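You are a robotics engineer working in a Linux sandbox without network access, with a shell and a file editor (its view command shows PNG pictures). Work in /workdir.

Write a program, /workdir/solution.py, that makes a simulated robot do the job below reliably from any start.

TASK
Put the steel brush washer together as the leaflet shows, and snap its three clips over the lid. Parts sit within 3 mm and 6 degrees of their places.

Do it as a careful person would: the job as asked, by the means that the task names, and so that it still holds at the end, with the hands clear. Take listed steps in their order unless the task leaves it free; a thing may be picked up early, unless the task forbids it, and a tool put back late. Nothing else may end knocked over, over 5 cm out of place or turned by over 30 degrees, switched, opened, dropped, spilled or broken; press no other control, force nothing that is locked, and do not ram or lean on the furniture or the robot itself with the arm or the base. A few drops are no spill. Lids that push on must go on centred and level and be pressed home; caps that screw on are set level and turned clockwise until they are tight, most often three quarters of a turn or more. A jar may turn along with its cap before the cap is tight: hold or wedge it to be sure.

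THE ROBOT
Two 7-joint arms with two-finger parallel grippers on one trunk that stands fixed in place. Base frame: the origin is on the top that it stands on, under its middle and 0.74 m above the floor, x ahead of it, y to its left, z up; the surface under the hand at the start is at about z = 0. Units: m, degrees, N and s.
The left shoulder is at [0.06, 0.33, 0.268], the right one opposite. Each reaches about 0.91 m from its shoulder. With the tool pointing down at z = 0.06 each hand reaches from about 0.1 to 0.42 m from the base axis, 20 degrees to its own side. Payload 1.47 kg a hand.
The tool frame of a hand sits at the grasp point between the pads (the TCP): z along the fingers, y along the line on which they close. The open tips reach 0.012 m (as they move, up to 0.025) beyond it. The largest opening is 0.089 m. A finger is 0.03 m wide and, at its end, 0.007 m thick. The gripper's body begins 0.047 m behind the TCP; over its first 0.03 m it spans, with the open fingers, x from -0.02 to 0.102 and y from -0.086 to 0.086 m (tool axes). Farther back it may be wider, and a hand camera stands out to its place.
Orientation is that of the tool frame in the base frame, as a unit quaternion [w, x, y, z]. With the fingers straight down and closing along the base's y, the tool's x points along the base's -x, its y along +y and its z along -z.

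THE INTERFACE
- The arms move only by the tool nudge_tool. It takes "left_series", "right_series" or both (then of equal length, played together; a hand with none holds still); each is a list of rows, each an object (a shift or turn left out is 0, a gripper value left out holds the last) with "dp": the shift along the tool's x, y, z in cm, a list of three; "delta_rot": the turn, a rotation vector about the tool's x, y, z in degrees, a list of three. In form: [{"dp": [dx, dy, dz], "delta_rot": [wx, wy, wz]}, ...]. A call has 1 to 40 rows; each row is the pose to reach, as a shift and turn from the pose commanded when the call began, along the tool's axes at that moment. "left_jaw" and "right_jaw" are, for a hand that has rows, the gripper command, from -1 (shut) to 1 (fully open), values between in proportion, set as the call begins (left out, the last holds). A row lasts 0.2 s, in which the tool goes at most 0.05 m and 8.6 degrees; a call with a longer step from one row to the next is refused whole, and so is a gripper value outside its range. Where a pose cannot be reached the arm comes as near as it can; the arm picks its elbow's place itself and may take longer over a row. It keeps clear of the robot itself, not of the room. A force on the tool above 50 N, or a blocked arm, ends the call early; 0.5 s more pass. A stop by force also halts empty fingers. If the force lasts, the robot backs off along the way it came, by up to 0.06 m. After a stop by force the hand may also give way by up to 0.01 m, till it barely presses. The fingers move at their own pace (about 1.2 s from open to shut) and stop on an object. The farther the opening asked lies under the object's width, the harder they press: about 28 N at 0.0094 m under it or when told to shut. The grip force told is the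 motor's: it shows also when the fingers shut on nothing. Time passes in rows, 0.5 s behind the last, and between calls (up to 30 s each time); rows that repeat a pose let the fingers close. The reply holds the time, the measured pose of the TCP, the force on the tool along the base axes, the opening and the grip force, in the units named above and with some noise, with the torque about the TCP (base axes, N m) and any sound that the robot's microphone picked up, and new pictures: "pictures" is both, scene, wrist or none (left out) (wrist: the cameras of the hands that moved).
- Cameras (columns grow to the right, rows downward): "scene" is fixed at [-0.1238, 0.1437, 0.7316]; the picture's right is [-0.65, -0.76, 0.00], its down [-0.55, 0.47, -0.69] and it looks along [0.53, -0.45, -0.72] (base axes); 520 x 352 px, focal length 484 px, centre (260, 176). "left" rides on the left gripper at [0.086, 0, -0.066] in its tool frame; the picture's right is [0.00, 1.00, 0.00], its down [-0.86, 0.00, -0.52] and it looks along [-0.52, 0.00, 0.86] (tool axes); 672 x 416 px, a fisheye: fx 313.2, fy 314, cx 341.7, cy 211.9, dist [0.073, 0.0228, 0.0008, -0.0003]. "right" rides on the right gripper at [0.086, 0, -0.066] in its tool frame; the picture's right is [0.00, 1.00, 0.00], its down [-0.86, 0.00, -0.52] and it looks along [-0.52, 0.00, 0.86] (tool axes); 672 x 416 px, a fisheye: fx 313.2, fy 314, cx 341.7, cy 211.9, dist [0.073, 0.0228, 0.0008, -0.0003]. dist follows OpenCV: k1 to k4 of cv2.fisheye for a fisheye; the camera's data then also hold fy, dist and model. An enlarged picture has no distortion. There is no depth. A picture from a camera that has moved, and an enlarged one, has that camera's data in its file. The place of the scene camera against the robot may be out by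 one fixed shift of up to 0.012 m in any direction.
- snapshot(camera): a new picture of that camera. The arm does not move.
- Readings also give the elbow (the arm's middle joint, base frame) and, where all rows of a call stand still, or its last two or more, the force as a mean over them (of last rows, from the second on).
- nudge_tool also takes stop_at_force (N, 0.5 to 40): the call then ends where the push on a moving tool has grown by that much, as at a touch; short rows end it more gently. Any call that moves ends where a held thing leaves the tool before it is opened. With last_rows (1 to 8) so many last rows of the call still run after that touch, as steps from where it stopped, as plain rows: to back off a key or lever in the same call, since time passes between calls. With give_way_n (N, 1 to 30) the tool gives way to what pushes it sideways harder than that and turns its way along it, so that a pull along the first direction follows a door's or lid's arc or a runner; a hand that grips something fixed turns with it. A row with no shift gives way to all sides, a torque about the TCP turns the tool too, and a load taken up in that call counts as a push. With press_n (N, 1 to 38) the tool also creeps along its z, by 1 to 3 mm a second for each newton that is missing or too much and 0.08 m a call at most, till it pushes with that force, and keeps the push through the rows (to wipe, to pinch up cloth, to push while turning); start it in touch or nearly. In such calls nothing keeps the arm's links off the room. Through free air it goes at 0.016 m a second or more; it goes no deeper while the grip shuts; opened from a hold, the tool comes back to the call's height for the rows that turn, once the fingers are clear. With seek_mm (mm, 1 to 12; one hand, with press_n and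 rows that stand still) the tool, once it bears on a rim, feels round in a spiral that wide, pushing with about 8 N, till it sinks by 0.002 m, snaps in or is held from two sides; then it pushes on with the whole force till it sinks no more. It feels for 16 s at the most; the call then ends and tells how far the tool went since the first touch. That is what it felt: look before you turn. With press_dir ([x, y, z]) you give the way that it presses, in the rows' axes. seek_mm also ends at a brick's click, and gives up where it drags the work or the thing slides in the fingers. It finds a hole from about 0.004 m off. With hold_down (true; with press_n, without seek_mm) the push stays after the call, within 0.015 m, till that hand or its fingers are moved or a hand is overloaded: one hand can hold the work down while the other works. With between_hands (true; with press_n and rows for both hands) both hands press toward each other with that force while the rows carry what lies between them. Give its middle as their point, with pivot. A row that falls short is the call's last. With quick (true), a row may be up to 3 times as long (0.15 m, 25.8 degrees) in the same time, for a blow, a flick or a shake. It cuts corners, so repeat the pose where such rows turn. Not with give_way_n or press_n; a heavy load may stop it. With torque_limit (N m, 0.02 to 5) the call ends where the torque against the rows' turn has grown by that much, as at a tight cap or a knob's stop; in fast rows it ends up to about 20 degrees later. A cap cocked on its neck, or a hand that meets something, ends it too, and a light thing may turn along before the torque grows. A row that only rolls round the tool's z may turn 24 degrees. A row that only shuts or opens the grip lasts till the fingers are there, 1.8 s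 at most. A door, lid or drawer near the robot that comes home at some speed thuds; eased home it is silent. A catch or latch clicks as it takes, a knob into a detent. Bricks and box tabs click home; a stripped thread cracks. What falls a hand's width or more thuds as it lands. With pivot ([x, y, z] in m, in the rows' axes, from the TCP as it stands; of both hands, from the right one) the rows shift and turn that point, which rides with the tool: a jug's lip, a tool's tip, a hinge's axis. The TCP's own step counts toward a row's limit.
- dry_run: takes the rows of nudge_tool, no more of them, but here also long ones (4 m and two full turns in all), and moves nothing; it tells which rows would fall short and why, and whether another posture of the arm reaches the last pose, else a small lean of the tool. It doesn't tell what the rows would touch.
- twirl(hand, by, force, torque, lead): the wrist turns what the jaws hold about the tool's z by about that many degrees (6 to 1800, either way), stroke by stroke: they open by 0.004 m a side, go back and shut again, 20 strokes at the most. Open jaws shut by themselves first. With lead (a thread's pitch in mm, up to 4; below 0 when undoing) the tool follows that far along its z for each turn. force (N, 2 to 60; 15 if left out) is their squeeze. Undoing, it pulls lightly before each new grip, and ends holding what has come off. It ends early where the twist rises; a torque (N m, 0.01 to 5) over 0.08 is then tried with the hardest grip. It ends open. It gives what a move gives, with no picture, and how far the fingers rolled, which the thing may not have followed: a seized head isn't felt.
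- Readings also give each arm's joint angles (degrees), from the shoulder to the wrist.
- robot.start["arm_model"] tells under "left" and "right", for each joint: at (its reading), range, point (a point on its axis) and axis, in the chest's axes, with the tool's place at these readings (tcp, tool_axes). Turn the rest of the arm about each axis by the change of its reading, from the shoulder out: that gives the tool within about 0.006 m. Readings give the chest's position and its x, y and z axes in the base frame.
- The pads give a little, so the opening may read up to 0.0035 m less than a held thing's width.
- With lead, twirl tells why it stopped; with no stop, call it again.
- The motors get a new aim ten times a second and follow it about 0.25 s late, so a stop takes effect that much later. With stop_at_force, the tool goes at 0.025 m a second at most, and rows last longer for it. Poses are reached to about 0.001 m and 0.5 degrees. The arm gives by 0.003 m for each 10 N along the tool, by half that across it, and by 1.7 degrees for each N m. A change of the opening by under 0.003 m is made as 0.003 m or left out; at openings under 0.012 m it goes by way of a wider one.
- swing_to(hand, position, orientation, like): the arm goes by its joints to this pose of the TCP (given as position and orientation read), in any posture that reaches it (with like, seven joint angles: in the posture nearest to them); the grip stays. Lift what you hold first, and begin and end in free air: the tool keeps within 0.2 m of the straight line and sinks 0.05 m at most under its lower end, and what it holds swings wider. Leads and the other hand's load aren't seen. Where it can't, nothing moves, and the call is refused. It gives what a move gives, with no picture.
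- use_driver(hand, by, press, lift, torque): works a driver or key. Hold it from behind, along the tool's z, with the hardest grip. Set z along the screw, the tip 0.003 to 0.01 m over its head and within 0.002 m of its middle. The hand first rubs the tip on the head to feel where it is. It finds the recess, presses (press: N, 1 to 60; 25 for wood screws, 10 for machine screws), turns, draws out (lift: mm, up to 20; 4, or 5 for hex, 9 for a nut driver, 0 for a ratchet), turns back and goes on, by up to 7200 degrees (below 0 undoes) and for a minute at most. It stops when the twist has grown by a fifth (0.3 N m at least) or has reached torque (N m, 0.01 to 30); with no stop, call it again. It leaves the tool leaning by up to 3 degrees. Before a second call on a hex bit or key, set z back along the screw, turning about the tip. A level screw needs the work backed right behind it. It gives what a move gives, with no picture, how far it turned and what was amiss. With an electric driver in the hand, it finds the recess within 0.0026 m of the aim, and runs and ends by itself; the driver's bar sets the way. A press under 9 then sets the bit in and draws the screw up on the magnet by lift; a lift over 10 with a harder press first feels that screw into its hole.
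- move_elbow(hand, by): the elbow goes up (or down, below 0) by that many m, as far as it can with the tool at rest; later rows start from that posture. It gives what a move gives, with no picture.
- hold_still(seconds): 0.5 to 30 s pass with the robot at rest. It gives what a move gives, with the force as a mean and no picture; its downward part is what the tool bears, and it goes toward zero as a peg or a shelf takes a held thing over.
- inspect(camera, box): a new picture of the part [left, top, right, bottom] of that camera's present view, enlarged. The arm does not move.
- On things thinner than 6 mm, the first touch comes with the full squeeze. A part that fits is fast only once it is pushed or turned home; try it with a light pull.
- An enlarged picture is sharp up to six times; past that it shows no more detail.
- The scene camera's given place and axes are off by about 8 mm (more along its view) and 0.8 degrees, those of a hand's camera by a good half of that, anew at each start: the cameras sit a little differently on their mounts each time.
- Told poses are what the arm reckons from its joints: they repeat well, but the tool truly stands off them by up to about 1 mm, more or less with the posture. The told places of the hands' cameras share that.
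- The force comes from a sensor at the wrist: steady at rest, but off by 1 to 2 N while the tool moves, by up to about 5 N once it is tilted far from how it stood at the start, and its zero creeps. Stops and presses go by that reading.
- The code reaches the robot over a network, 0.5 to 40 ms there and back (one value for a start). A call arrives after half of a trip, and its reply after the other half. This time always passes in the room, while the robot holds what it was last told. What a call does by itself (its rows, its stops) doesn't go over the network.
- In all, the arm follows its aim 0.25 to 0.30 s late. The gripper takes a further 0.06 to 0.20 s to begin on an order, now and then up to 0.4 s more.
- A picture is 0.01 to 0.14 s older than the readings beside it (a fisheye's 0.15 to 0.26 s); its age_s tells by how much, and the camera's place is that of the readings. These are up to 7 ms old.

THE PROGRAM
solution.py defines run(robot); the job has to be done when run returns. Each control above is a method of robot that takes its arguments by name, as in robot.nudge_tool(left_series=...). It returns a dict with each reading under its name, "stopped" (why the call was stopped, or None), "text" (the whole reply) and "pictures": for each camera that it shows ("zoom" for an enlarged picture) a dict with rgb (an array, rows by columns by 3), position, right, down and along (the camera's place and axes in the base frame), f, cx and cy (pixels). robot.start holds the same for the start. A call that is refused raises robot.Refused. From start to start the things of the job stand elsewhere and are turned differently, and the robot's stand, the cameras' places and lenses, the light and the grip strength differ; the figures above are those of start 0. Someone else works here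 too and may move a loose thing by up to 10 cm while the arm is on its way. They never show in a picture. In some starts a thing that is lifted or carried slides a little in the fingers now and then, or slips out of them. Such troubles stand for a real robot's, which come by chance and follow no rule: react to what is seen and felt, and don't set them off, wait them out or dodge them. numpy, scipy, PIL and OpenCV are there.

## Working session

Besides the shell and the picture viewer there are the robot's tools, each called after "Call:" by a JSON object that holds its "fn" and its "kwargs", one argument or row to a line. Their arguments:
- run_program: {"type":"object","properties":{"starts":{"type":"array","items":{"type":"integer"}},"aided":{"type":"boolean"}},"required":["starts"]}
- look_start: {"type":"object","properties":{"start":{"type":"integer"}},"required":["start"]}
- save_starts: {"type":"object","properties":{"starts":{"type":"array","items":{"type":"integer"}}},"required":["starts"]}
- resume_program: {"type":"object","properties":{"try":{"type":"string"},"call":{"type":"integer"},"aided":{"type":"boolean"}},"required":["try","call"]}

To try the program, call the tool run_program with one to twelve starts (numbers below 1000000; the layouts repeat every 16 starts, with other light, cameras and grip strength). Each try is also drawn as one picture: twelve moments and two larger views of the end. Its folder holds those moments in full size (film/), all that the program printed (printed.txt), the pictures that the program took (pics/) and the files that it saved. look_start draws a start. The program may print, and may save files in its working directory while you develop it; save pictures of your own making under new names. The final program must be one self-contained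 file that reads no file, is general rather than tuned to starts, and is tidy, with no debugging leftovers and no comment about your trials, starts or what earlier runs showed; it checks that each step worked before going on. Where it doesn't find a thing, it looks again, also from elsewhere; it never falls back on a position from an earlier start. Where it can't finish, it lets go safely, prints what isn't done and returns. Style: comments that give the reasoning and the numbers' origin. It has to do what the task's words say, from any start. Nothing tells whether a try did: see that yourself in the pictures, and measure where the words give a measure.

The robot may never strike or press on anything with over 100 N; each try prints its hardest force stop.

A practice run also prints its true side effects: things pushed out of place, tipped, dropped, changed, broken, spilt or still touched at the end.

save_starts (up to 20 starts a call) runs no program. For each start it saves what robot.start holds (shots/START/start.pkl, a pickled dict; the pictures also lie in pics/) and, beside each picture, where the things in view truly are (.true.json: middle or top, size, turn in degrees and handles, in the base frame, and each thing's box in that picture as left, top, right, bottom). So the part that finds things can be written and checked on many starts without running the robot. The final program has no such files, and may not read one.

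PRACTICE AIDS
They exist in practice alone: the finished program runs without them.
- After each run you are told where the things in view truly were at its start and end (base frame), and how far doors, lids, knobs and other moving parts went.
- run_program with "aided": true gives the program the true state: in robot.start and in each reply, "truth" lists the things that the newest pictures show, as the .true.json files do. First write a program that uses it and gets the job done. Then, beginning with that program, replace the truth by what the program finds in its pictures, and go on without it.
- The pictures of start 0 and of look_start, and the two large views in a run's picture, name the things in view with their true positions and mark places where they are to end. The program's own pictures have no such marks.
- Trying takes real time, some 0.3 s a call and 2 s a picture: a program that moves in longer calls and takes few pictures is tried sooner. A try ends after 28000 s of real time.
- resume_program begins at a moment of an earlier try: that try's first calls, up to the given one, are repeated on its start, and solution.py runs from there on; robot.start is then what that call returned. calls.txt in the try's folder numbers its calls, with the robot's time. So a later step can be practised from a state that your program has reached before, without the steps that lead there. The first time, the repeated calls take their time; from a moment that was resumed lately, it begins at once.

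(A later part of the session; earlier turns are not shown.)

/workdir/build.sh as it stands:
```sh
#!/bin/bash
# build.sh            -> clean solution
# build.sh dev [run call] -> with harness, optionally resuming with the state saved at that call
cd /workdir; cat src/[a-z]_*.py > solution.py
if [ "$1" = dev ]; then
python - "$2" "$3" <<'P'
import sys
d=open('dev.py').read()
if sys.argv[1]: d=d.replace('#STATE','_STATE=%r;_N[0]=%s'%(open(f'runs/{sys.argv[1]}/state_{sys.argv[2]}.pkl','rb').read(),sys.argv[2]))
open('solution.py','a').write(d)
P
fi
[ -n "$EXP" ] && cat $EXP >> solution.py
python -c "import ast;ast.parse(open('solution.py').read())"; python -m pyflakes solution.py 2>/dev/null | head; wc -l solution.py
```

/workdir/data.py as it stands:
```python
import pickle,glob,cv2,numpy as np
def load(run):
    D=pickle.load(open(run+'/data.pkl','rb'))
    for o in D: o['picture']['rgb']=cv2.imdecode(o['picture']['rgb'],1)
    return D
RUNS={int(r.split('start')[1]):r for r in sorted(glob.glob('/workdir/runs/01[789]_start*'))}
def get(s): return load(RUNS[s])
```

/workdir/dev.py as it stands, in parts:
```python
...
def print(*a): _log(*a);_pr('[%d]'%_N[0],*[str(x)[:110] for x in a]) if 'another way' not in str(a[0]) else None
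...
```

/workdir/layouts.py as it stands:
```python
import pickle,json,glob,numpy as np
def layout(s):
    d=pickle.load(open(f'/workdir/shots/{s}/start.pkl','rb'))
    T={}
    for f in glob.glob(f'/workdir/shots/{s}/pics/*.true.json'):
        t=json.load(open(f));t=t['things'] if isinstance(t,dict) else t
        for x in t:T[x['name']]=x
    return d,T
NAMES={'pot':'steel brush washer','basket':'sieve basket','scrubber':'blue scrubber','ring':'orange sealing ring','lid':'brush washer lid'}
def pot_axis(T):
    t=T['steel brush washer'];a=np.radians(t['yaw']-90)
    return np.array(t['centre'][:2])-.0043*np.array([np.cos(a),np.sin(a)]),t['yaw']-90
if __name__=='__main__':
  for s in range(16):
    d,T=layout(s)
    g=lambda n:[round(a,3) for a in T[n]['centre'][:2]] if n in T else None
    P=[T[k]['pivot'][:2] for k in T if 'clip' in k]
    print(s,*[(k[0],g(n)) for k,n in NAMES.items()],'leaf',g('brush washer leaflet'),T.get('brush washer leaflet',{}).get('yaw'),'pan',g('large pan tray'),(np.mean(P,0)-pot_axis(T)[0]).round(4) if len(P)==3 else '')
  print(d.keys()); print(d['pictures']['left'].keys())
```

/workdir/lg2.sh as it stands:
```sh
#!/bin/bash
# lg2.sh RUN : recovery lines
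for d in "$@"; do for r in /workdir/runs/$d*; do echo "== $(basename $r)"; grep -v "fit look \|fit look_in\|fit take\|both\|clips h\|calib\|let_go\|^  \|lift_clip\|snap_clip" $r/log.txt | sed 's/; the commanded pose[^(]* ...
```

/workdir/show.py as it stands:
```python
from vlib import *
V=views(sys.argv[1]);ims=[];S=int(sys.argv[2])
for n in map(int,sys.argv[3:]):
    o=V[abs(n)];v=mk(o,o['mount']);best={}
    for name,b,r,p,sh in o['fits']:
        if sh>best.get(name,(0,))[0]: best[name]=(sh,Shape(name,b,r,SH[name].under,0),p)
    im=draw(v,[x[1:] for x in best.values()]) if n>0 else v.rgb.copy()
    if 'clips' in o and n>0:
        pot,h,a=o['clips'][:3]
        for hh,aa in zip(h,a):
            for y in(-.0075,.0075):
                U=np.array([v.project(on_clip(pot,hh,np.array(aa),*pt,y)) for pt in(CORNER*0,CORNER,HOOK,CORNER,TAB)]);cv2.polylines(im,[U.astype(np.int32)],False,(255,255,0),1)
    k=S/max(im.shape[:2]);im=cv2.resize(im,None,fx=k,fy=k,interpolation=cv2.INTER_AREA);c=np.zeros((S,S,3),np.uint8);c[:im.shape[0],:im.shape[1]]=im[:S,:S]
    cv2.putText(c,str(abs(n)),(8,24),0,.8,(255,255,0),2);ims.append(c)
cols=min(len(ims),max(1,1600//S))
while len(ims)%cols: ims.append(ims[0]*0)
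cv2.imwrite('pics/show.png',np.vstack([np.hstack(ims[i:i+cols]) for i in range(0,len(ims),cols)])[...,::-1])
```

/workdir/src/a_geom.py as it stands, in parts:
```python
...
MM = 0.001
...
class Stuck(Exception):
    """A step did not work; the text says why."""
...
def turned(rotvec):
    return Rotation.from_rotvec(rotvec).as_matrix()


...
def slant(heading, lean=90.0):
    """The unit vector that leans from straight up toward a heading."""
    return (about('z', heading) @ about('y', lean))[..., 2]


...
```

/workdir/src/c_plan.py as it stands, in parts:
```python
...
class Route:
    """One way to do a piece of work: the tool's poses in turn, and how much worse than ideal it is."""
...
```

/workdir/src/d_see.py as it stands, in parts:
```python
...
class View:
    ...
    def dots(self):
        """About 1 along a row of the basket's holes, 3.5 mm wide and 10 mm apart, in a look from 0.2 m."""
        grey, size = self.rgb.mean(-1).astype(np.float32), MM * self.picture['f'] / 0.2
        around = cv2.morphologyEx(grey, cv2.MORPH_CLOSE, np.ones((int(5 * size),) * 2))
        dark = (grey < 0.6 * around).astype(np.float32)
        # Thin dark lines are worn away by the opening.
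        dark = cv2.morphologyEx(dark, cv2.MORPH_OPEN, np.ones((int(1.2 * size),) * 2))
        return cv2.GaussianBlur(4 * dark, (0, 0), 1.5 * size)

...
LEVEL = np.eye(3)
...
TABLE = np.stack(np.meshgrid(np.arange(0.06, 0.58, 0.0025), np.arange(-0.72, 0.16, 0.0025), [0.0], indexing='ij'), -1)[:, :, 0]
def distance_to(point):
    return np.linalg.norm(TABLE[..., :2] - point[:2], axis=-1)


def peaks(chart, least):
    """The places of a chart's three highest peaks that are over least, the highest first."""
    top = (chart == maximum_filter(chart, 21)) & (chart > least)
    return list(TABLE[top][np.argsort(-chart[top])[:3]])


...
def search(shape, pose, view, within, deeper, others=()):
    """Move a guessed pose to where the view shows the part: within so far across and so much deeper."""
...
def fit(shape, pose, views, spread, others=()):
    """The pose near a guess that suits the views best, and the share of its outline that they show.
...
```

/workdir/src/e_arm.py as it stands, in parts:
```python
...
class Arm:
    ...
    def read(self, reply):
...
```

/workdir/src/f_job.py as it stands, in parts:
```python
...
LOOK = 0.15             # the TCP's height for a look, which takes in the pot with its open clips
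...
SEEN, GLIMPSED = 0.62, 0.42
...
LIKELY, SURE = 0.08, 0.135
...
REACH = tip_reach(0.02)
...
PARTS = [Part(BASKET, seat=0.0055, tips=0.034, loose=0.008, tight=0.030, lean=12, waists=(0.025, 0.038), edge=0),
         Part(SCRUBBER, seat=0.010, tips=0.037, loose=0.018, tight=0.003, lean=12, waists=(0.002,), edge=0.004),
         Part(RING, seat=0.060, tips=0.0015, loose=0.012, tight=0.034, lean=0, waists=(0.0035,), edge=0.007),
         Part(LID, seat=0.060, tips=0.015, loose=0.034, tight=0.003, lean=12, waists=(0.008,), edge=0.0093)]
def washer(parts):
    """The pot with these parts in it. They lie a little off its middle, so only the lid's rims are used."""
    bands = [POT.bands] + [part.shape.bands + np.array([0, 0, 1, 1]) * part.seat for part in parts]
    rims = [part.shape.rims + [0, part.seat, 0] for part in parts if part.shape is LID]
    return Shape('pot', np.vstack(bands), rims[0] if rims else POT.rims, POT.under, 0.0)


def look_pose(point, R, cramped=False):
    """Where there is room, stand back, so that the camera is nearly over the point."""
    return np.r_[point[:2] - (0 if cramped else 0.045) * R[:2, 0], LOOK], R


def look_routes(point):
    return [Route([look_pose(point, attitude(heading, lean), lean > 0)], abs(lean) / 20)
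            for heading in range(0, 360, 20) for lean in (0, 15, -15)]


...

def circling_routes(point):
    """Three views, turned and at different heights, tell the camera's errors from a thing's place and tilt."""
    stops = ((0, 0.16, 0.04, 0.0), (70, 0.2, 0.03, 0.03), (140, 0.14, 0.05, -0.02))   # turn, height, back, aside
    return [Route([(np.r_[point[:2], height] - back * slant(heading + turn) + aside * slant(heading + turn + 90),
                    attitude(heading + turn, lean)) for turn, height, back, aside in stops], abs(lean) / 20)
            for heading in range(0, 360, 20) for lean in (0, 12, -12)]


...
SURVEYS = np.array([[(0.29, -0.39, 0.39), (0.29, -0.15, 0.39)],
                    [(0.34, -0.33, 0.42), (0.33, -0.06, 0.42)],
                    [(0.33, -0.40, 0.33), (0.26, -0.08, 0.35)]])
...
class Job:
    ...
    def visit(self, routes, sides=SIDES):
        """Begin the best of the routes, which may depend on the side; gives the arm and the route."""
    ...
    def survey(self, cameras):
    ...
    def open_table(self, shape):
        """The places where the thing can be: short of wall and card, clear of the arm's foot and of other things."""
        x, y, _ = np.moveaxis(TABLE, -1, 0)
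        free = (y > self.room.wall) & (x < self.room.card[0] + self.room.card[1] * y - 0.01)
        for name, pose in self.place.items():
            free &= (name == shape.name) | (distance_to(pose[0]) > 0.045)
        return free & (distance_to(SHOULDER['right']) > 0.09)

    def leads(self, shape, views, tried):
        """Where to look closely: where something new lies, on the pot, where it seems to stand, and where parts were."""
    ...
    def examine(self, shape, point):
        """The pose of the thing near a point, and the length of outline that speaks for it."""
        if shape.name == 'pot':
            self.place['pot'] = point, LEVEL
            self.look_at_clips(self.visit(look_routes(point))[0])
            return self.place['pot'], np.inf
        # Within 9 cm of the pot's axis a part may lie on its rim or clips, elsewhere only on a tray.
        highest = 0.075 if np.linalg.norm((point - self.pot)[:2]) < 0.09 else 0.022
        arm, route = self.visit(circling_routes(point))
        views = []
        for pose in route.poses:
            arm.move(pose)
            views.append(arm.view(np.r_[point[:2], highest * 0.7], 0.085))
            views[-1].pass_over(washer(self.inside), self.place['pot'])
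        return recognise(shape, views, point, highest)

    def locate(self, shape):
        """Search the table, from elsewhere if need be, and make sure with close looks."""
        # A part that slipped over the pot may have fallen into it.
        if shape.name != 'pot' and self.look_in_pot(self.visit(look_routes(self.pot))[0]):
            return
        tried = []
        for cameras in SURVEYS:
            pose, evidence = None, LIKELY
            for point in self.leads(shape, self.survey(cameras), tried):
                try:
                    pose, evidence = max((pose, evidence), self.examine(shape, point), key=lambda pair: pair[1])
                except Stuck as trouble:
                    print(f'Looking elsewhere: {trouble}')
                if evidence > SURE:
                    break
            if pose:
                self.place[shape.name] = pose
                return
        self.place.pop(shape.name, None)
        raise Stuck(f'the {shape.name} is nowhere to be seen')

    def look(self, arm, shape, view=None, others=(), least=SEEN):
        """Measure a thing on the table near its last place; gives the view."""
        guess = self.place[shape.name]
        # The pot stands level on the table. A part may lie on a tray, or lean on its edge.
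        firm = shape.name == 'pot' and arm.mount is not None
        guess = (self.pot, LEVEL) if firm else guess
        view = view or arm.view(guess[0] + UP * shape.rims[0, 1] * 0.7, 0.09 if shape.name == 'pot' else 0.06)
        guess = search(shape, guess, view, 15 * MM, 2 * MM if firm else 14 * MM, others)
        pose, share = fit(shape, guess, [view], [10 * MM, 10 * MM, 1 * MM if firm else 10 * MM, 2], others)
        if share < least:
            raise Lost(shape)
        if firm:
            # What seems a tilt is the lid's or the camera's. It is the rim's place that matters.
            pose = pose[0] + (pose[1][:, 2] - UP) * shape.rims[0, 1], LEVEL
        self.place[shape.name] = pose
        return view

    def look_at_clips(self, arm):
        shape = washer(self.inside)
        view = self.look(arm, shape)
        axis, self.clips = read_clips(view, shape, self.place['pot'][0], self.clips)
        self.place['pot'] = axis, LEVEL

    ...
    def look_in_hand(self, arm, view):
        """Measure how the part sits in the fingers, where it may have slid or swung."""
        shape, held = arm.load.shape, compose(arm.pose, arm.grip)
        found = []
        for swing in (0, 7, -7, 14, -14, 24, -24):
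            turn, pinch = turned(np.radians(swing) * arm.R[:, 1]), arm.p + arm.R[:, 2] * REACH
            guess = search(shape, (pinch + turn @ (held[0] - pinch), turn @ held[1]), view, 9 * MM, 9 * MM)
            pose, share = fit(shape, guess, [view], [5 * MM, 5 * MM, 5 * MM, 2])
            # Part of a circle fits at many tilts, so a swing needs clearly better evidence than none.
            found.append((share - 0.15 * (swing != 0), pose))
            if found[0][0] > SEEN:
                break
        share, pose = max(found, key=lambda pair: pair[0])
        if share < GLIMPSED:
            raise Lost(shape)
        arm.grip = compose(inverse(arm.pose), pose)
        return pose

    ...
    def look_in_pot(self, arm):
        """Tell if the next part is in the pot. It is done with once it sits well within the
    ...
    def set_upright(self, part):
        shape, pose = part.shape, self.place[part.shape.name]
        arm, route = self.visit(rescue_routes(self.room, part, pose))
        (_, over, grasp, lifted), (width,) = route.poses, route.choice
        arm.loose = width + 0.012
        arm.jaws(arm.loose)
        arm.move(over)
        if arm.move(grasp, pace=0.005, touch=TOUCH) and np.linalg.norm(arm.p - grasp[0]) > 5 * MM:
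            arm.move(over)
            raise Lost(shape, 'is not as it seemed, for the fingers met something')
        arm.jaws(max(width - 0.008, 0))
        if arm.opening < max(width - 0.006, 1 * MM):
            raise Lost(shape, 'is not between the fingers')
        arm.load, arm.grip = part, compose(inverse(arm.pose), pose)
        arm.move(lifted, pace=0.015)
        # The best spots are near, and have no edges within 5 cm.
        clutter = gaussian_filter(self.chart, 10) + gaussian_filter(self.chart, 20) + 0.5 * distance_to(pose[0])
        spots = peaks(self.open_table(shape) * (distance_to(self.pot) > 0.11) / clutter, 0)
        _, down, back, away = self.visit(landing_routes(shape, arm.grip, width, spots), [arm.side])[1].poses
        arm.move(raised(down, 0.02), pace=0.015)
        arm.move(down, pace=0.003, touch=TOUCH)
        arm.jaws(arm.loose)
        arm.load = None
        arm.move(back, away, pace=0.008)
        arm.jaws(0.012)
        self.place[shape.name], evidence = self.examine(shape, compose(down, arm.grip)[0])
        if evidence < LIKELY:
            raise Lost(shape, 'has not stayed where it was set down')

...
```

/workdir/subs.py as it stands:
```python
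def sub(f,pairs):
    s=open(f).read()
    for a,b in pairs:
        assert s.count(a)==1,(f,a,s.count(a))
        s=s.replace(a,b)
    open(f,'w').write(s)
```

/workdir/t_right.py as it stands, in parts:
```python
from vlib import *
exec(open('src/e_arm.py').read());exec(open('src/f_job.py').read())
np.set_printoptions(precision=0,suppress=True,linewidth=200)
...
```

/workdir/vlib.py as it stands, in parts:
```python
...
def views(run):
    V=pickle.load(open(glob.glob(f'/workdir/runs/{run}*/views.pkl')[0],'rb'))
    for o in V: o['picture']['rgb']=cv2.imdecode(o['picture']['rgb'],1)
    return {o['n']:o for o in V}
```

```bash
cd /workdir && cat > /tmp/e4.py <<'E'
from subs import sub
s=open('src/f_job.py').read()
a=s.index('    def locate');b=s.index('    def look(self')
s=s[:a]+'''    def search_table(self, shape):
        """Survey the table, from elsewhere if need be, and make sure with close looks; tells if the thing was found."""
        tried = []
        for cameras in SURVEYS:
            pose, evidence = None, LIKELY
            for point in self.leads(shape, self.survey(cameras), tried):
                try:
                    pose, evidence = max((pose, evidence), self.examine(shape, point), key=lambda pair: pair[1])
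                except Stuck as trouble:
                    print(f'Looking elsewhere: {trouble}')
                if evidence > SURE:
                    break
            if pose:
                self.place[shape.name] = pose
                return True
        return False

    def locate(self, shape):
        """Find a lost thing. The part that is next may have fallen into the pot, or onto it so that it hides it."""
        if shape.name == 'pot' and self.search_table(shape):
            return
        if 'pot' in self.place and len(self.inside) < len(PARTS):
            part = PARTS[len(self.inside)]
            try:
                if self.look_in_pot(self.visit(look_routes(self.pot))[0]):
                    return
            except Lost:
                if shape.name != 'pot':
                    raise
            self.place.pop(part.shape.name, None)
            if self.search_table(part.shape):
                return
        raise Stuck(f'the {shape.name} is nowhere to be seen')

'''+s[b:]
open('src/f_job.py','w').write(s)
sub('src/f_job.py',[
("""            self.place['pot'] = point, LEVEL
            self.look_at_clips(self.visit(look_routes(point))[0])
            return""","""            self.look_at_clips(self.visit(look_routes(point))[0], point)
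            return"""),
("""    def look(self, arm, shape, view=None, others=(), least=SEEN):
        \"\"\"Measure a thing on the table near its last place; gives the view.\"\"\"
        guess = self.place[shape.name]
""","""    def look(self, arm, shape, view=None, others=(), least=SEEN, near=None):
        \"\"\"Measure a thing on the table near a point, or else near its last place; gives the view.\"\"\"
        guess = self.place[shape.name] if near is None else (near, LEVEL)
"""),
("guess = (self.pot, LEVEL) if firm else guess","guess = (guess[0] * [1, 1, 0], LEVEL) if firm else guess"),
("""    def look_at_clips(self, arm):
        shape = washer(self.inside)
        view = self.look(arm, shape)""","""    def look_at_clips(self, arm, near=None):
        shape = washer(self.inside)
        view = self.look(arm, shape, near=near)"""),
("""    return np.r_[point[:2] - (0 if cramped else 0.045) * R[:2, 0], LOOK], R""",
"""    return np.r_[point[:2] - (0 if cramped else 0.045) * R[:2, 0], LOOK + max(point[2] - 0.02, 0)], R"""),
("def circling_routes(point):","def circling_routes(point, least=0.0):"),
("""    return [Route([(np.r_[point[:2], height] - back * slant(heading + turn) + aside * slant(heading + turn + 90),
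""","""    return [Route([(np.r_[point[:2], max(height, least)] - back * slant(heading + turn) + aside * slant(heading + turn + 90),
"""),
("""        arm, route = self.visit(circling_routes(point))
""","""        # The fingertips must pass over the basket, even if that stands so high.
        arm, route = self.visit(circling_routes(point, highest + 0.095))
"""),
("""        spots = peaks(self.open_table(shape) * (distance_to(self.pot) > 0.11) / clutter, 0)""",
"""        spots = peaks(self.open_table(shape) * (distance_to(self.pot) > 0.11) * (TABLE[..., 0] > 0.15) / clutter, 0)"""),
("# The best spots are near, and have no edges within 5 cm.","# The best spots are near, have no edges within 5 cm, and lie well inside what the survey shows."),
("""        for swing in (0, 7, -7, 14, -14, 24, -24):
            turn, pinch = turned(np.radians(swing) * arm.R[:, 1]), arm.p + arm.R[:, 2] * REACH
            guess = search(shape, (pinch + turn @ (held[0] - pinch), turn @ held[1]), view, 9 * MM, 9 * MM)
            pose, share = fit(shape, guess, [view], [5 * MM, 5 * MM, 5 * MM, 2])
            # Part of a circle fits at many tilts, so a swing needs clearly better evidence than none.
            found.append((share - 0.15 * (swing != 0), pose))
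            if found[0][0] > SEEN:
                break
        share, pose = max(found, key=lambda pair: pair[0])
        if share < GLIMPSED:
""","""        for swing, slide in [(0, 9 * MM), (0, 1.5 * MM)] + [(angle, 9 * MM) for angle in (7, -7, 14, -14, 24, -24)]:
            turn, pinch = turned(np.radians(swing) * arm.R[:, 1]), arm.p + arm.R[:, 2] * REACH
            guess = search(shape, (pinch + turn @ (held[0] - pinch), turn @ held[1]), view, slide, slide)
            pose, share = fit(shape, guess, [view], [5 * MM, 5 * MM, 5 * MM, 2])
            # Part of a circle fits at many tilts, so a swing needs clearly better evidence than none.
            found.append((share - 0.15 * (swing != 0), share, pose))
            if found[-1][0] > SEEN and swing == 0:
                break
        _, share, pose = max(found, key=lambda entry: entry[0])
        if share < GLIMPSED:
"""),
])
sub('src/d_see.py',[("""3.5 mm wide and 10 mm apart, in a look from 0.2 m.\"\"\"
        grey, size = self.rgb.mean(-1).astype(np.float32), MM * self.picture['f'] / 0.2
""","""3.5 mm wide and 10 mm apart, at about 3 cm over the table.\"\"\"
        grey = self.rgb.mean(-1).astype(np.float32)
        size = MM * self.picture['f'] * abs(self.axes[2, 2]) / (self.position[2] - 0.03)
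""")])
E
python /tmp/e4.py; grep -n "look_pose(" src/f_job.py | head -20
./build.sh dev
```

```text
46:def look_pose(point, R, cramped=False):
52:    return [Route([look_pose(point, attitude(heading, lean), lean > 0)], abs(lean) / 20)
84:    return [raised(held, CARRY), raised(held, part.seat), raised(held, CARRY), look_pose(pot, R)]
102:        routes.append(Route([look_pose(pose[0], frames[0], lean > 0), over, grasp, lifted, *via, *seating],
179:        look = look_pose(pot, attitude(heading, middle, spin))
606:        arm.move(raised(arm.pose, 0.02), look_pose(self.pot, arm.R))
636:        arm.move(raised(arm.pose, 0.04), look_pose(self.pot, route.poses[0][1]))
1912 solution.py
```

Call:
{"fn": "run_program", "kwargs": {
  "starts": [1,6,9,11,13,14],
  "aided": true
}}

```text
start 1: the program ran to its end; ended at 877 s after 511 calls; force stops 0; side effects: none; picture: runs/034_start1/film.png
truly, at the start (base frame, m): steel brush washer middle [0.302, -0.245, 0.033], turned 18.0 degrees; sieve basket middle [0.426, -0.188, 0.025], turned -42.0 degrees; blue scrubber middle [0.465, -0.494, 0.023], turned 107.0 degrees; orange sealing ring middle [0.291, -0.353, 0.018], turned -90.0 degrees; brush washer lid middle [0.311, -0.509, 0.016], turned 41.0 degrees; second toggle clip middle [0.338, -0.201, 0.033], turned to 115.0 degrees (shut 0.0, open 115.0); violet watercolour pan middle [0.307, 0.027, 0.012], turned -96.0 degrees; brush washer leaflet middle [0.614, -0.365, 0.133], turned -90.0 degrees; three well mixing dish middle [0.377, 0.097, 0.014], turned -90.0 degrees; black watercolour pan middle [0.307, 0.076, 0.012], turned -87.0 degrees; scarlet watercolour pan middle [0.243, 0.027, 0.012], turned -85.0 degrees; large pan tray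 middle [0.315, 0.097, 0.005], turned -90.0 degrees; sky watercolour pan middle [0.243, 0.073, 0.012], turned -96.0 degrees; third toggle clip middle [0.247, -0.23, 0.033], turned to 115.0 degrees (shut 0.0, open 115.0); maroon watercolour pan middle [0.307, 0.121, 0.012], turned -92.0 degrees; draining tray middle [0.331, -0.393, 0.007], turned -90.0 degrees
truly, at the end (base frame, m): steel brush washer middle [0.304, -0.243, 0.033], turned 16.0 degrees; sieve basket middle [0.303, -0.24, 0.031], turned -53.0 degrees; blue scrubber middle [0.303, -0.239, 0.033], turned 155.0 degrees; orange sealing ring middle [0.304, -0.24, 0.064], turned -66.0 degrees; brush washer lid middle [0.303, -0.24, 0.075], turned 97.0 degrees; brush washer leaflet middle [0.614, -0.365, 0.133], turned -90.0 degrees; colour chart middle [0.634, 0.36, 0.133], turned -90.0 degrees
truly, parts that move: second toggle clip turns from 0 (shut) to 115 (open) degrees: 115 at the start, -0 to 115 on the way, 0 at the end; third toggle clip turns from 0 (shut) to 115 (open) degrees: 115 at the start, 0 to 115 on the way, 0 at the end; first toggle clip turns from 0 (shut) to 115 (open) degrees: 115 at the start, -0 to 115 on the way, 0 at the end
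[80] Setback: the scrubber is not where it was
[511] Done: the washer is together and its three clips are shut.

start 6: the program ran to its end; ended at 1198 s after 622 calls; force stops 0; side effects: none; picture: runs/034_start6/film.png
truly, at the start (base frame, m): steel brush washer middle [0.287, -0.014, 0.033], turned -132.0 degrees; sieve basket middle [0.373, -0.371, 0.025], turned 130.0 degrees; blue scrubber middle [0.394, -0.276, 0.023], turned -162.0 degrees; orange sealing ring middle [0.206, -0.151, 0.018], turned -109.0 degrees; brush washer lid middle [0.214, -0.406, 0.015], turned 18.0 degrees; third toggle clip middle [0.342, 0.001, 0.033], turned to 115.0 degrees (shut 0.0, open 115.0); brush washer leaflet middle [0.614, -0.201, 0.133], turned -86.0 degrees; second toggle clip middle [0.278, -0.07, 0.033], turned to 115.0 degrees (shut 0.0, open 115.0); first toggle clip middle [0.248, 0.02, 0.033], turned to 115.0 degrees (shut 0.0, open 115.0); violet watercolour pan middle [0.307, 0.127, 0.012], turned -96.0 degrees; draining tray middle [0.231, -0.202, 0.007], turned -109.0 degrees; three well mixing dish middle [0.377, 0.197, 0.014], turned -90.0 degrees; black watercolour pan middle [0.307, 0.175, 0.012], turned -87.0 degrees; scarlet watercolour pan middle [0.243, 0.126, 0.012], turned -85.0 degrees; large pan tray middle [0.315, 0.197, 0.005], turned -90.0 degrees; sky watercolour pan middle [0.243, 0.172, 0.012], turned -96.0 degrees
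truly, at the end (base frame, m): steel brush washer middle [0.289, -0.016, 0.033], turned -130.0 degrees; sieve basket middle [0.291, -0.017, 0.031], turned -167.0 degrees; blue scrubber middle [0.29, -0.016, 0.033], turned -129.0 degrees; orange sealing ring middle [0.292, -0.017, 0.064], turned -91.0 degrees; brush washer lid middle [0.291, -0.018, 0.075], turned 98.0 degrees; colour chart middle [0.634, 0.46, 0.133], turned -90.0 degrees
truly, parts that move: third toggle clip turns from 0 (shut) to 115 (open) degrees: 115 at the start, -0 to 115 on the way, 0 at the end; second toggle clip turns from 0 (shut) to 115 (open) degrees: 115 at the start, 0 to 115 on the way, 0 at the end; first toggle clip turns from 0 (shut) to 115 (open) degrees: 115 at the start, -0 to 115 on the way, 0 at the end
[91] Setback: the scrubber has slipped from the fingers
[175] Setback: the scrubber is not as it seemed, for the fingers met something
[235] Setback: the lid has slipped from the fingers
[622] Done: the washer is together and its three clips are shut.

start 9: the program ran to its end; ended at 783 s after 447 calls; force stops 0; side effects: none; picture: runs/034_start9/film.png
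truly, at the start (base frame, m): steel brush washer middle [0.345, -0.106, 0.033], turned -30.0 degrees; sieve basket middle [0.221, -0.051, 0.025], turned 7.0 degrees; blue scrubber middle [0.251, -0.25, 0.029], turned 98.0 degrees; orange sealing ring middle [0.179, -0.26, 0.018], turned -77.0 degrees; brush washer lid middle [0.418, -0.308, 0.015], turned -23.0 degrees; second toggle clip middle [0.402, -0.104, 0.033], turned to 115.0 degrees (shut 0.0, open 115.0); third toggle clip middle [0.319, -0.056, 0.033], turned to 115.0 degrees (shut 0.0, open 115.0); first toggle clip middle [0.319, -0.151, 0.033], turned to 115.0 degrees (shut 0.0, open 115.0); draining tray middle [0.227, -0.29, 0.007], turned -77.0 degrees; brush washer leaflet middle [0.59, -0.185, 0.133], turned -94.0 degrees; violet watercolour pan middle [0.307, 0.127, 0.012], turned -96.0 degrees; scarlet watercolour pan middle [0.243, 0.126, 0.012], turned -85.0 degrees; black watercolour pan middle [0.307, 0.175, 0.012], turned -87.0 degrees; three well mixing dish middle [0.377, 0.197, 0.014], turned -90.0 degrees; sky watercolour pan middle [0.243, 0.172, 0.012], turned -96.0 degrees; large pan tray middle [0.315, 0.197, 0.005], turned -90.0 degrees
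truly, at the end (base frame, m): steel brush washer middle [0.348, -0.111, 0.033], turned -28.0 degrees; sieve basket middle [0.351, -0.108, 0.031], turned 19.0 degrees; blue scrubber middle [0.351, -0.109, 0.033], turned 114.0 degrees; orange sealing ring middle [0.35, -0.108, 0.064], turned -52.0 degrees; brush washer lid middle [0.35, -0.109, 0.075], turned 12.0 degrees; colour chart middle [0.634, 0.46, 0.133], turned -90.0 degrees
truly, parts that move: second toggle clip turns from 0 (shut) to 115 (open) degrees: 115 at the start, -0 to 115 on the way, 0 at the end; third toggle clip turns from 0 (shut) to 115 (open) degrees: 115 at the start, 0 to 115 on the way, 0 at the end; first toggle clip turns from 0 (shut) to 115 (open) degrees: 115 at the start, 0 to 115 on the way, 0 at the end
[447] Done: the washer is together and its three clips are shut.

start 11: the program ran to its end; ended at 1183 s after 612 calls; force stops 0; side effects: none; picture: runs/034_start11/film.png
truly, at the start (base frame, m): steel brush washer middle [0.26, -0.083, 0.033], turned 157.0 degrees; sieve basket middle [0.412, -0.382, 0.025], turned -43.0 degrees; blue scrubber middle [0.127, -0.493, 0.023], turned -116.0 degrees; orange sealing ring middle [0.245, -0.355, 0.018], turned -90.0 degrees; brush washer lid middle [0.309, -0.215, 0.015], turned -73.0 degrees; brush washer leaflet middle [0.564, -0.365, 0.133], turned -90.0 degrees; first toggle clip middle [0.281, -0.035, 0.033], turned to 115.0 degrees (shut 0.0, open 115.0); third toggle clip middle [0.292, -0.13, 0.033], turned to 115.0 degrees (shut 0.0, open 115.0); three well mixing dish middle [0.327, 0.097, 0.014], turned -90.0 degrees; violet watercolour pan middle [0.257, 0.027, 0.012], turned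 -96.0 degrees; draining tray middle [0.285, -0.395, 0.007], turned -90.0 degrees; second toggle clip middle [0.204, -0.092, 0.033], turned to 115.0 degrees (shut 0.0, open 115.0); black watercolour pan middle [0.257, 0.075, 0.012], turned -87.0 degrees; large pan tray middle [0.265, 0.097, 0.005], turned -90.0 degrees; maroon watercolour pan middle [0.257, 0.121, 0.012], turned -92.0 degrees; scarlet watercolour pan middle [0.193, 0.026, 0.012], turned -85.0 degrees
truly, at the end (base frame, m): steel brush washer middle [0.261, -0.084, 0.033], turned 160.0 degrees; sieve basket middle [0.259, -0.087, 0.031], turned 25.0 degrees; orange sealing ring middle [0.259, -0.087, 0.064], turned -76.0 degrees; brush washer lid middle [0.26, -0.088, 0.075], turned -69.0 degrees; colour chart middle [0.584, 0.36, 0.133], turned -90.0 degrees; brush washer leaflet middle [0.564, -0.365, 0.133], turned -90.0 degrees
truly, parts that move: first toggle clip turns from 0 (shut) to 115 (open) degrees: 115 at the start, -0 to 115 on the way, 0 at the end; third toggle clip turns from 0 (shut) to 115 (open) degrees: 115 at the start, 0 to 115 on the way, 0 at the end; second toggle clip turns from 0 (shut) to 115 (open) degrees: 115 at the start, -0 to 115 on the way, 0 at the end
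[44] Setback: the basket is not where it was
[147] Setback: the basket is not where it was
[612] Done: the washer is together and its three clips are shut.

start 13: the program ran to its end; ended at 735 s after 441 calls; force stops 0; side effects: none; picture: runs/034_start13/film.png
truly, at the start (base frame, m): steel brush washer middle [0.399, -0.127, 0.033], turned -36.0 degrees; sieve basket middle [0.277, -0.031, 0.025], turned 176.0 degrees; blue scrubber middle [0.446, -0.282, 0.023], turned 1.0 degrees; orange sealing ring middle [0.295, -0.255, 0.018], turned -90.0 degrees; brush washer lid middle [0.151, -0.24, 0.015], turned 96.0 degrees; draining tray middle [0.335, -0.295, 0.007], turned -90.0 degrees; third toggle clip middle [0.378, -0.075, 0.033], turned to 115.0 degrees (shut 0.0, open 115.0); second toggle clip middle [0.456, -0.13, 0.033], turned to 115.0 degrees (shut 0.0, open 115.0); first toggle clip middle [0.369, -0.17, 0.033], turned to 115.0 degrees (shut 0.0, open 115.0); brush washer leaflet middle [0.595, -0.239, 0.133], turned -86.0 degrees; violet watercolour pan middle [0.307, 0.127, 0.012], turned -96.0 degrees; three well mixing dish middle [0.377, 0.197, 0.014], turned -90.0 degrees; black watercolour pan middle [0.307, 0.176, 0.012], turned -87.0 degrees; scarlet watercolour pan middle [0.243, 0.127, 0.012], turned -85.0 degrees; large pan tray middle [0.315, 0.197, 0.005], turned -90.0 degrees; maroon watercolour pan middle [0.307, 0.221, 0.012], turned -92.0 degrees
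truly, at the end (base frame, m): steel brush washer middle [0.399, -0.124, 0.033], turned -39.0 degrees; sieve basket middle [0.401, -0.122, 0.031], turned 178.0 degrees; blue scrubber middle [0.4, -0.123, 0.033], turned 22.0 degrees; orange sealing ring middle [0.4, -0.121, 0.064], turned -79.0 degrees; brush washer lid middle [0.4, -0.122, 0.075], turned 121.0 degrees; colour chart middle [0.634, 0.46, 0.133], turned -90.0 degrees; brush washer leaflet middle [0.598, -0.239, 0.133], turned -87.0 degrees
truly, parts that move: third toggle clip turns from 0 (shut) to 115 (open) degrees: 115 at the start, -0 to 115 on the way, 0 at the end; second toggle clip turns from 0 (shut) to 115 (open) degrees: 115 at the start, -0 to 115 on the way, 0 at the end; first toggle clip turns from 0 (shut) to 115 (open) degrees: 115 at the start, 0 to 115 on the way, 0 at the end
[441] Done: the washer is together and its three clips are shut.

start 14: the program ran to its end; ended at 949 s after 531 calls; force stops 0; side effects: none; picture: runs/034_start14/film.png
truly, at the start (base frame, m): steel brush washer middle [0.411, -0.089, 0.033], turned 26.0 degrees; sieve basket middle [0.29, -0.122, 0.025], turned 17.0 degrees; blue scrubber middle [0.466, -0.31, 0.023], turned -127.0 degrees; orange sealing ring middle [0.295, -0.255, 0.018], turned -90.0 degrees; brush washer lid middle [0.187, -0.238, 0.015], turned 99.0 degrees; second toggle clip middle [0.44, -0.04, 0.033], turned to 115.0 degrees (shut 0.0, open 115.0); first toggle clip middle [0.434, -0.135, 0.033], turned to 115.0 degrees (shut 0.0, open 115.0); third toggle clip middle [0.355, -0.083, 0.033], turned to 115.0 degrees (shut 0.0, open 115.0); draining tray middle [0.335, -0.295, 0.007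], turned -90.0 degrees; brush washer leaflet middle [0.622, -0.252, 0.133], turned -87.0 degrees; violet watercolour pan middle [0.307, 0.127, 0.012], turned -96.0 degrees; three well mixing dish middle [0.377, 0.197, 0.014], turned -90.0 degrees; black watercolour pan middle [0.307, 0.175, 0.012], turned -87.0 degrees; scarlet watercolour pan middle [0.243, 0.126, 0.012], turned -85.0 degrees; large pan tray middle [0.315, 0.197, 0.005], turned -90.0 degrees; sky watercolour pan middle [0.243, 0.172, 0.012], turned -96.0 degrees
truly, at the end (base frame, m): steel brush washer middle [0.408, -0.088, 0.033], turned 28.0 degrees; sieve basket middle [0.407, -0.085, 0.031], turned 27.0 degrees; blue scrubber middle [0.407, -0.086, 0.033], turned -95.0 degrees; orange sealing ring middle [0.407, -0.085, 0.064], turned -72.0 degrees; brush washer lid middle [0.407, -0.085, 0.075], turned 123.0 degrees; colour chart middle [0.634, 0.46, 0.133], turned -90.0 degrees
truly, parts that move: second toggle clip turns from 0 (shut) to 115 (open) degrees: 115 at the start, -0 to 115 on the way, 0 at the end; first toggle clip turns from 0 (shut) to 115 (open) degrees: 115 at the start, -0 to 115 on the way, 0 at the end; third toggle clip turns from 0 (shut) to 115 (open) degrees: 115 at the start, -0 to 115 on the way, 0 at the end
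[150] Setback: the lid has slipped from the fingers
[165] Looking elsewhere: no arm can get there
[531] Done: the washer is together and its three clips are shut.
```

```bash
cd /workdir; ./build.sh >/dev/null; cp solution.py bak/solution_034_clean.py; cp -r src bak/src_034; for s in 11; do N=45 ./lg2.sh 034_start$s; grep "look_in_pot scrubber" runs/034_start$s/log.txt | cut -c1-150; done; N=40 ./lg2.sh 034_start6; grep -h " plan " runs/034_start13/log.txt | awk '{print $1,$3,$5,$7}' | tr '\n' ';'; grep -h "stop\|heard\|REFUSED\|dry" runs/034_start13/log.txt | cut -c1-170
```

```text
== 034_start11
[34] put_in basket
[38]  plan right cost 0.17 gap 48 [] [ 97  11 -20 118   5  52 114]
[44] Setback: the basket is not where it was
[44] locate basket
[59] examine basket [ 60. -58.   0.]
[72]   fit recognise basket l 0.22 [ 3.3 -2.8 26.7] tilt 84.0 err [-400.   356.3    4.2] tt 0
[72]   recognised contrast 51 low 1
[72] examine basket [313. 157.   0.]
[82]   fit recognise basket l 0.15 [320.9 182.5  47.8] tilt 148.1 err [-88.6 577.3   1.9] tt 0
[82]   recognised contrast 38 low -8
[82] examine basket [150. 137.   0.]
[91] REFUSED swing_to it found no way there; nothing moved right from [116.  11. -78.  92.  14.  85. 121.] to [145.  29. -71. 113.  31.  61. 120.] other [ -11.  -25.    1
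[91] Trying another way: swing refused: it found no way there; nothing moved
[92] REFUSED swing_to it found no way there; nothing moved right from [116.  11. -78.  92.  14.  85. 121.] to [142.  30. -70. 112.  32.  62. 138.] other [ -11.  -25.    1
[92] Trying another way: swing refused: it found no way there; nothing moved
[93] REFUSED swing_to it found no way there; nothing moved right from [116.  11. -78.  92.  14.  85. 121.] to [149.  26. -72. 116.  29.  59. 102.] other [ -11.  -25.    1
[93] Trying another way: swing refused: it found no way there; nothing moved
[96]   dry: right hand would fall short: row 1, 2 (row 1: the arm would meet the other arm; short by 0.031 m and 50.0 degrees; another posture of the arm reaches the last
[111]   fit recognise basket l 0.17 [203.8 153.9  43.3] tilt 85.6 err [-232.8  535.1   20.2] tt 0
[111]   recognised contrast 59 low 17
[111] examine basket [260. -86.  -0.]
[130]   fit recognise basket r 0.26 [241.5 -80.   21.4] tilt 23.8 err [-161.   299.1   18.9] tt 0
[130]   recognised contrast 77 low 11
[130] examine basket [ 410. -383.    0.]
[140]   fit recognise basket r 0.72 [ 412.3 -382.6    0. ] tilt 0.2 err [ 0.2 -0.6 -0.3] tt 0
[140]   recognised contrast 244 low -0
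[140] put_in basket
[140]  plan right cost 0.02 gap 48 [] [  49  -16  -60  139  -18   51 -138]
[147] Setback: the basket is not where it was
[149] locate basket
[165] examine basket [ 423. -473.    0.]
[175]   fit recognise basket r 0.75 [ 425.1 -439.9   -0.1] tilt 0.4 err [ 0.2 -0.  -0.5] tt 0
[175]   recognised contrast 274 low -0
[175] put_in basket
[188] seat basket
[195]   stop: stopped in row 7 (right hand): touch('r', ([261.2, -85.9,  64.8]), ([-0.4, -0.2,  0.6]))
[199] put_in scrubber
[218] seat scrubber
[228]   stop: stopped in row 5 (right hand): touch('r', ([255.5, -83.3,  72.4]), ([-0.1, -0.3,  0.5]))
[232] put_in ring
[253] seat ring
[261]   stop: stopped in row 10 (left hand): touch('l', ([259. , -87.2,  85.6]), ([0.4, 0. , 0.2]))
[265] put_in lid
[281] seat lid
[289]   stop: stopped in row 10 (left hand): touch('l', ([258.6, -85.1,  99.7]), ([0.4, 0. , 0.6]))
[232]   fit look_in_pot scrubber r 0.70 [259.9 -85.8   9.8] tilt 0.2 err [ 0.8 -0.8 -0.7] tt 0
[232]   fit look_in_pot scrubber r 0.70 [259.9 -85.8   9.8] tilt 0.2 err [ 0.9 -0.8 -0.7] tt 0
[232]   fit look_in_pot scrubber r 0.70 [259.9 -85.8   9.8] tilt 0.2 err [ 0.9 -0.8 -0.7] tt 0
== 034_start6
[34] put_in basket
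[55] seat basket
[65]   stop: stopped in row 6 (right hand): touch('r', ([290.5, -18.2,  65.8]), ([-0.1,  0.2,  0.6]))
[69] put_in scrubber
[85] seat scrubber
[91]   stop: stopped in row 1 (right hand): the held thing left the tool('r', ([288.6, -18.5, 132.2]), ([0.1, 0. , 0.1]))
[91] Setback: the scrubber has slipped from the fingers
[93] locate scrubber
[105] examine scrubber [320. 157.   0.]
[117]   fit recognise scrubber l 0.03 [321.3 138.5  14.6] tilt 86.9 err [ 11.  156.8 -17.2] tt 0
[117]   recognised contrast 13 low -8
[117] examine scrubber [289. -18.   0.]
[126]   fit recognise scrubber l 0.81 [287.5 -16.2  10.1] tilt 0.4 err [-0.4 -0.1 -0.4] tt 0
[126]   recognised contrast 122 low 10
[126] examine scrubber [288.  40.   0.]
[143]   fit recognise scrubber r 0.34 [290.2 -13.8  65.2] tilt 41.2 err [ 8.7 15.5 49.1] tt 0
[143]   recognised contrast 81 low 50
[143] examine scrubber [ 394. -277.    1.]
[154]   fit recognise scrubber r 0.00 [ 353.6 -232.8   41.6] tilt 177.7 err [  64.9 -217.4  -13.9] tt 0
[154]   recognised contrast 0 low -3
[154] examine scrubber [ 372. -372.    0.]
[164]   fit recognise scrubber r 0.00 [ 399.1 -424.9   44.3] tilt 104.1 err [ 125.5 -392.5    5.8] tt 0
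[164]   recognised contrast 0 low 22
[164] put_in scrubber
[164]  plan right cost 3.12 gap 52 [] [ 145   37 -103  135   41   61 -144]
[175]   stop: stopped in row 3 (right hand): touch('r', ([287.5, -15.6,  84.6]), ([-0.1, -1.1,  1.7]))
[175] Setback: the scrubber is not as it seemed, for the fingers met something
[177] locate scrubber
[181] put_in ring
[204] seat ring
[212]   stop: stopped in row 11 (left hand): touch('l', ([288. , -17. ,  85.2]), ([-0.2,  0.6,  0.4]))
[216] put_in lid
[218]  plan right cost 1.09 gap 32 [] [ 105   42 -137  157 -159  -52   48]
[235]   stop: stopped in row 8 (right hand): the held thing left the tool('r', ([ 213.6, -401.5,  122.9]), ([ 0.9, -1. , -0.1]))
[235]    heard: thud
[235] Setback: the lid has slipped from the fingers
[237] locate lid
[251] examine lid [313. 157.   0.]
[263]   fit recognise lid l 0.14 [359.4 176.3  62.8] tilt 95.8 err [131.5 580.3  46.2] tt 0
[263]   recognised contrast 71 low 29
[3] right 0.09 34;[6] right 0.22 67;[9] right 0.09 72;[24] left 0.15 119;[34] left 0.08 48;[70] right 0.17 56;[98] right 0.17 54;[128] left 0.57 21;[159] left 0.01 116;[162] left 0.11 39;[180] left 0.02 48;[195] left 0.02 49;[210] left 0.42 20;[224] left 0.05 26;[239] left 0.01 39;[254] left 0.16 28;[273] left 0.01 45;[288] left 0.07 49;[304] left 0.15 63;[308] right 0.16 54;[348] right 0.05 80;[351] right 0.17 33;[355] left 0.25 54;[392] right 0.10 85;[397] left 0.21 54;[401] right 0.22 49;[435] right 0.07 80;[62]   stop: stopped in row 7 (left hand): the force on the tool changed by as much as was asked; the commanded pose now lies on the row's line, as far along as th ('l', 
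[94]   stop: stopped in row 5 (right hand): the force on the tool changed by as much as was asked; the commanded pose now lies on the row's line, as far along as t ('r', 
[122]   stop: stopped in row 10 (right hand): the force on the tool changed by as much as was asked; the commanded pose now lies on the row's line, as far along as  ('r',
[155]   stop: stopped in row 12 (left hand): the force on the tool changed by as much as was asked; the commanded pose now lies on the row's line, as far along as t ('l',
[338]    heard: click
[384]    heard: click
[429]    heard: click
```

```bash
cd /workdir && cat > t_leaf.py <<'E'
import pickle,sys,glob
for run in sys.argv[1:]:
    V=pickle.load(open(glob.glob(f'runs/{run}*/views.pkl')[0],'rb'));last=None
    for o in V:
        t=o['truth'].get('brush washer leaflet');c=t and (t['centre'],t['yaw'])
        if c!=last: print(run,o['n'],o['side'],c)
        last=c
E
python t_leaf.py 034_start13; python - <<'E'
import pickle
d=pickle.load(open('/workdir/runs/034_start13/state_34.pkl','rb'));print(d['room'])
E
awk '/^\[4[0-4]\]/' runs/034_start11/log.txt | cut -c1-150; awk '/^\[(9[3-9])\]/' runs/034_start6/log.txt | cut -c1-150
grep -h "fit look_in_pot" runs/03[0-4]*/log.txt | python -c "
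import sys,re,collections
D=collections.defaultdict(list);L=sys.stdin.read().split('\n')[:-1]
for i in range(0,len(L)-2):
    a=[l.split() for l in L[i:i+3]]
    if a[0][0]==a[1][0]==a[2][0] and (i==0 or L[i-1].split()[0]!=a[0][0]):
        sh=[float(x[5]) for x in a];sh[2]-=.1;k=max(range(3),key=lambda j:sh[j]);l=L[i+k]
        e=[float(v) for v in re.findall(r'err \[(.*?)\]',l)[0].split()] if 'err' in l else [99]
        D[a[0][3],max(map(abs,e))<4].append(float(a[k][5]))
for k in sorted(D): print(k,sorted(D[k]))
"
grep -h "fit look basket" runs/03[0-4]*/log.txt | awk '{print $6}' | tr '\n' ' '; python show.py 034_start11 480 42 44 2>&1 | tail -1
```

```text
034_start13 6 right ([0.595, -0.239, 0.133], -86.0)
034_start13 224 left ([0.598, -0.239, 0.133], -87.0)
(np.float64(-0.49999999999999967), array([ 0.49289806, -0.05240778]))
[44]   fit look basket r 0.13 [200.7 135.8   8. ] tilt 1.7 err [-211.5  517.1    7.6] tt 0
[44] Setback: the basket is not where it was
[44] let_go
[44] locate basket
[93] locate scrubber
[93]  plan right cost 0.09 gap 54 [] [ 159   47 -107  139   49   68   42]
[97]   fit look pot r 0.90 [288.6 -17.7   0.3] tilt 0.1 err [-1.6  0.1  0.3] tt 0
[97]   fit look_in_pot scrubber r 0.62 [287.9 -16.4  10. ] tilt 0.3 err [-0.2 -0.4 -0.5] tt 0
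[97]   fit look_in_pot scrubber r 0.61 [287.9 -16.4  10. ] tilt 0.3 err [-0.2 -0.4 -0.5] tt 0
[97]   fit look_in_pot scrubber r 0.62 [287.8 -16.4   9.6] tilt 0.3 err [-0.3 -0.3 -0.9] tt 0
[97]  plan right cost 0.27 gap 46 [] [ 122   26 -140  122    8   97  156]
('basket', False) [0.16, 0.18, 0.23, 0.4, 0.42, 0.44, 0.47, 0.48, 0.5, 0.5, 0.5, 0.53]
('basket', True) [0.86, 0.87, 0.87, 0.88, 0.88, 0.88, 0.91, 0.94, 0.94, 0.95]
('lid', False) [0.44, 0.46, 0.46]
('lid', True) [0.87, 0.93, 0.93, 0.94, 0.95, 0.95, 0.96, 0.97, 1.0]
('ring', False) [0.0, 0.0]
('ring', True) [0.93, 0.94, 0.95, 0.95, 0.96, 0.96, 0.96, 0.97, 0.98]
('scrubber', False) [0.0, 0.0, 0.0, 0.0]
('scrubber', True) [0.62, 0.7, 0.73, 0.74, 0.79, 0.8, 0.83, 0.84, 0.86, 0.88, 0.99]
0.30 0.32 0.22 0.80 0.85 0.91 0.81 0.80 0.80 0.90 0.88 0.90 0.77 0.85 0.78 0.72 0.86 0.88 0.85 0.18 0.93 0.89 0.83 0.87 0.87 0.04 0.75 0.84 0.73 0.87 0.88 0.85 0.34 0.65 0.85 0.76 0.90 0.13 0.87 0.15 0.93 0.90 0.88 0.92 0.88 0.92 0.87 0.88 0.80 0.74 KeyError: 42
```

```bash
cd /workdir && sed -n '206,226p' runs/034_start13/calls.txt | cut -c1-110; awk '/^\[(20[5-9]|21[0-9]|22[0-4])\]/' runs/034_start13/log.txt | cut -c1-150; cat > t_chart.py <<'E'
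from vlib import *
ims=[]
for a in sys.argv[1:]:
    d=pickle.load(open(a,'rb'));c,k=d['chart'],d['known'];n=gaussian_filter(np.maximum(c-k,0),6)
    ims.append(np.hstack([np.clip(x*255,0,255).astype(np.uint8) for x in (k,c,n*6)]))
cv2.imwrite('pics/chart.png',np.vstack(ims))
E
python t_chart.py runs/034_start11/state_140.pkl runs/034_start6/state_164.pkl runs/034_start14/state_$(ls runs/034_start14 | sed -n 's/state_\(.*\).pkl/\1/p' | sort -n | awk '$1>160' | head -1).pkl
```

```text
206 345.5 s nudge_tool
207 348.6 s nudge_tool
208 350.4 s nudge_tool
209 352.5 s nudge_tool
210 352.5 s inspect
211 359.0 s swing_to
212 360.3 s swing_to
213 361.4 s nudge_tool
214 361.4 s dry_run
215 361.4 s inspect
216 364.6 s nudge_tool
217 366.4 s nudge_tool
218 369.1 s nudge_tool
219 370.3 s nudge_tool
220 372.2 s nudge_tool
221 375.3 s nudge_tool
222 377.1 s nudge_tool
223 379.0 s nudge_tool
224 379.0 s inspect
225 385.0 s nudge_tool
226 385.0 s dry_run
[210]   fit look pot l 0.89 [ 400.5 -125.6   -0.5] tilt 0.1 err [-0.1  0.  -0.5] tt 0
[210]   clips h -8.7 [115. 115.   8.] exp [115. 115.   7.] true [115.0, 115.0, 7.2] lid off [-1.  -0.1 -0. ]
[210] lift_clip 0
[210]  plan left cost 0.42 gap 20 [180.   0.  37.] [  36   30   18   90  -10   61 -132]
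[215]   fit look pot l 0.97 [ 400.4 -126.6   -0.2] tilt 0.3 err [-0.3 -0.9 -0.2] tt 0
[215]   clips h -8.3 [115. 115.   8.] exp [115. 115.   8.] true [115.0, 115.0, 7.2] lid off [-1.2  0.3 -0. ]
[224]   fit look pot l 0.97 [ 400.4 -125.7   -0.6] tilt 0.3 err [-0.2 -0.1 -0.6] tt 0
[224]   clips h -8.2 [ 80. 115.   8.] exp [ 79.85 115.     8.  ] true [78.8, 115.0, 7.2] lid off [-1.5  0.5  0. ]
[224] lift_clip 0
[224]  plan left cost 0.05 gap 26 [180.   0.  38.] [  37   30   17   91  -10   61 -132]
```

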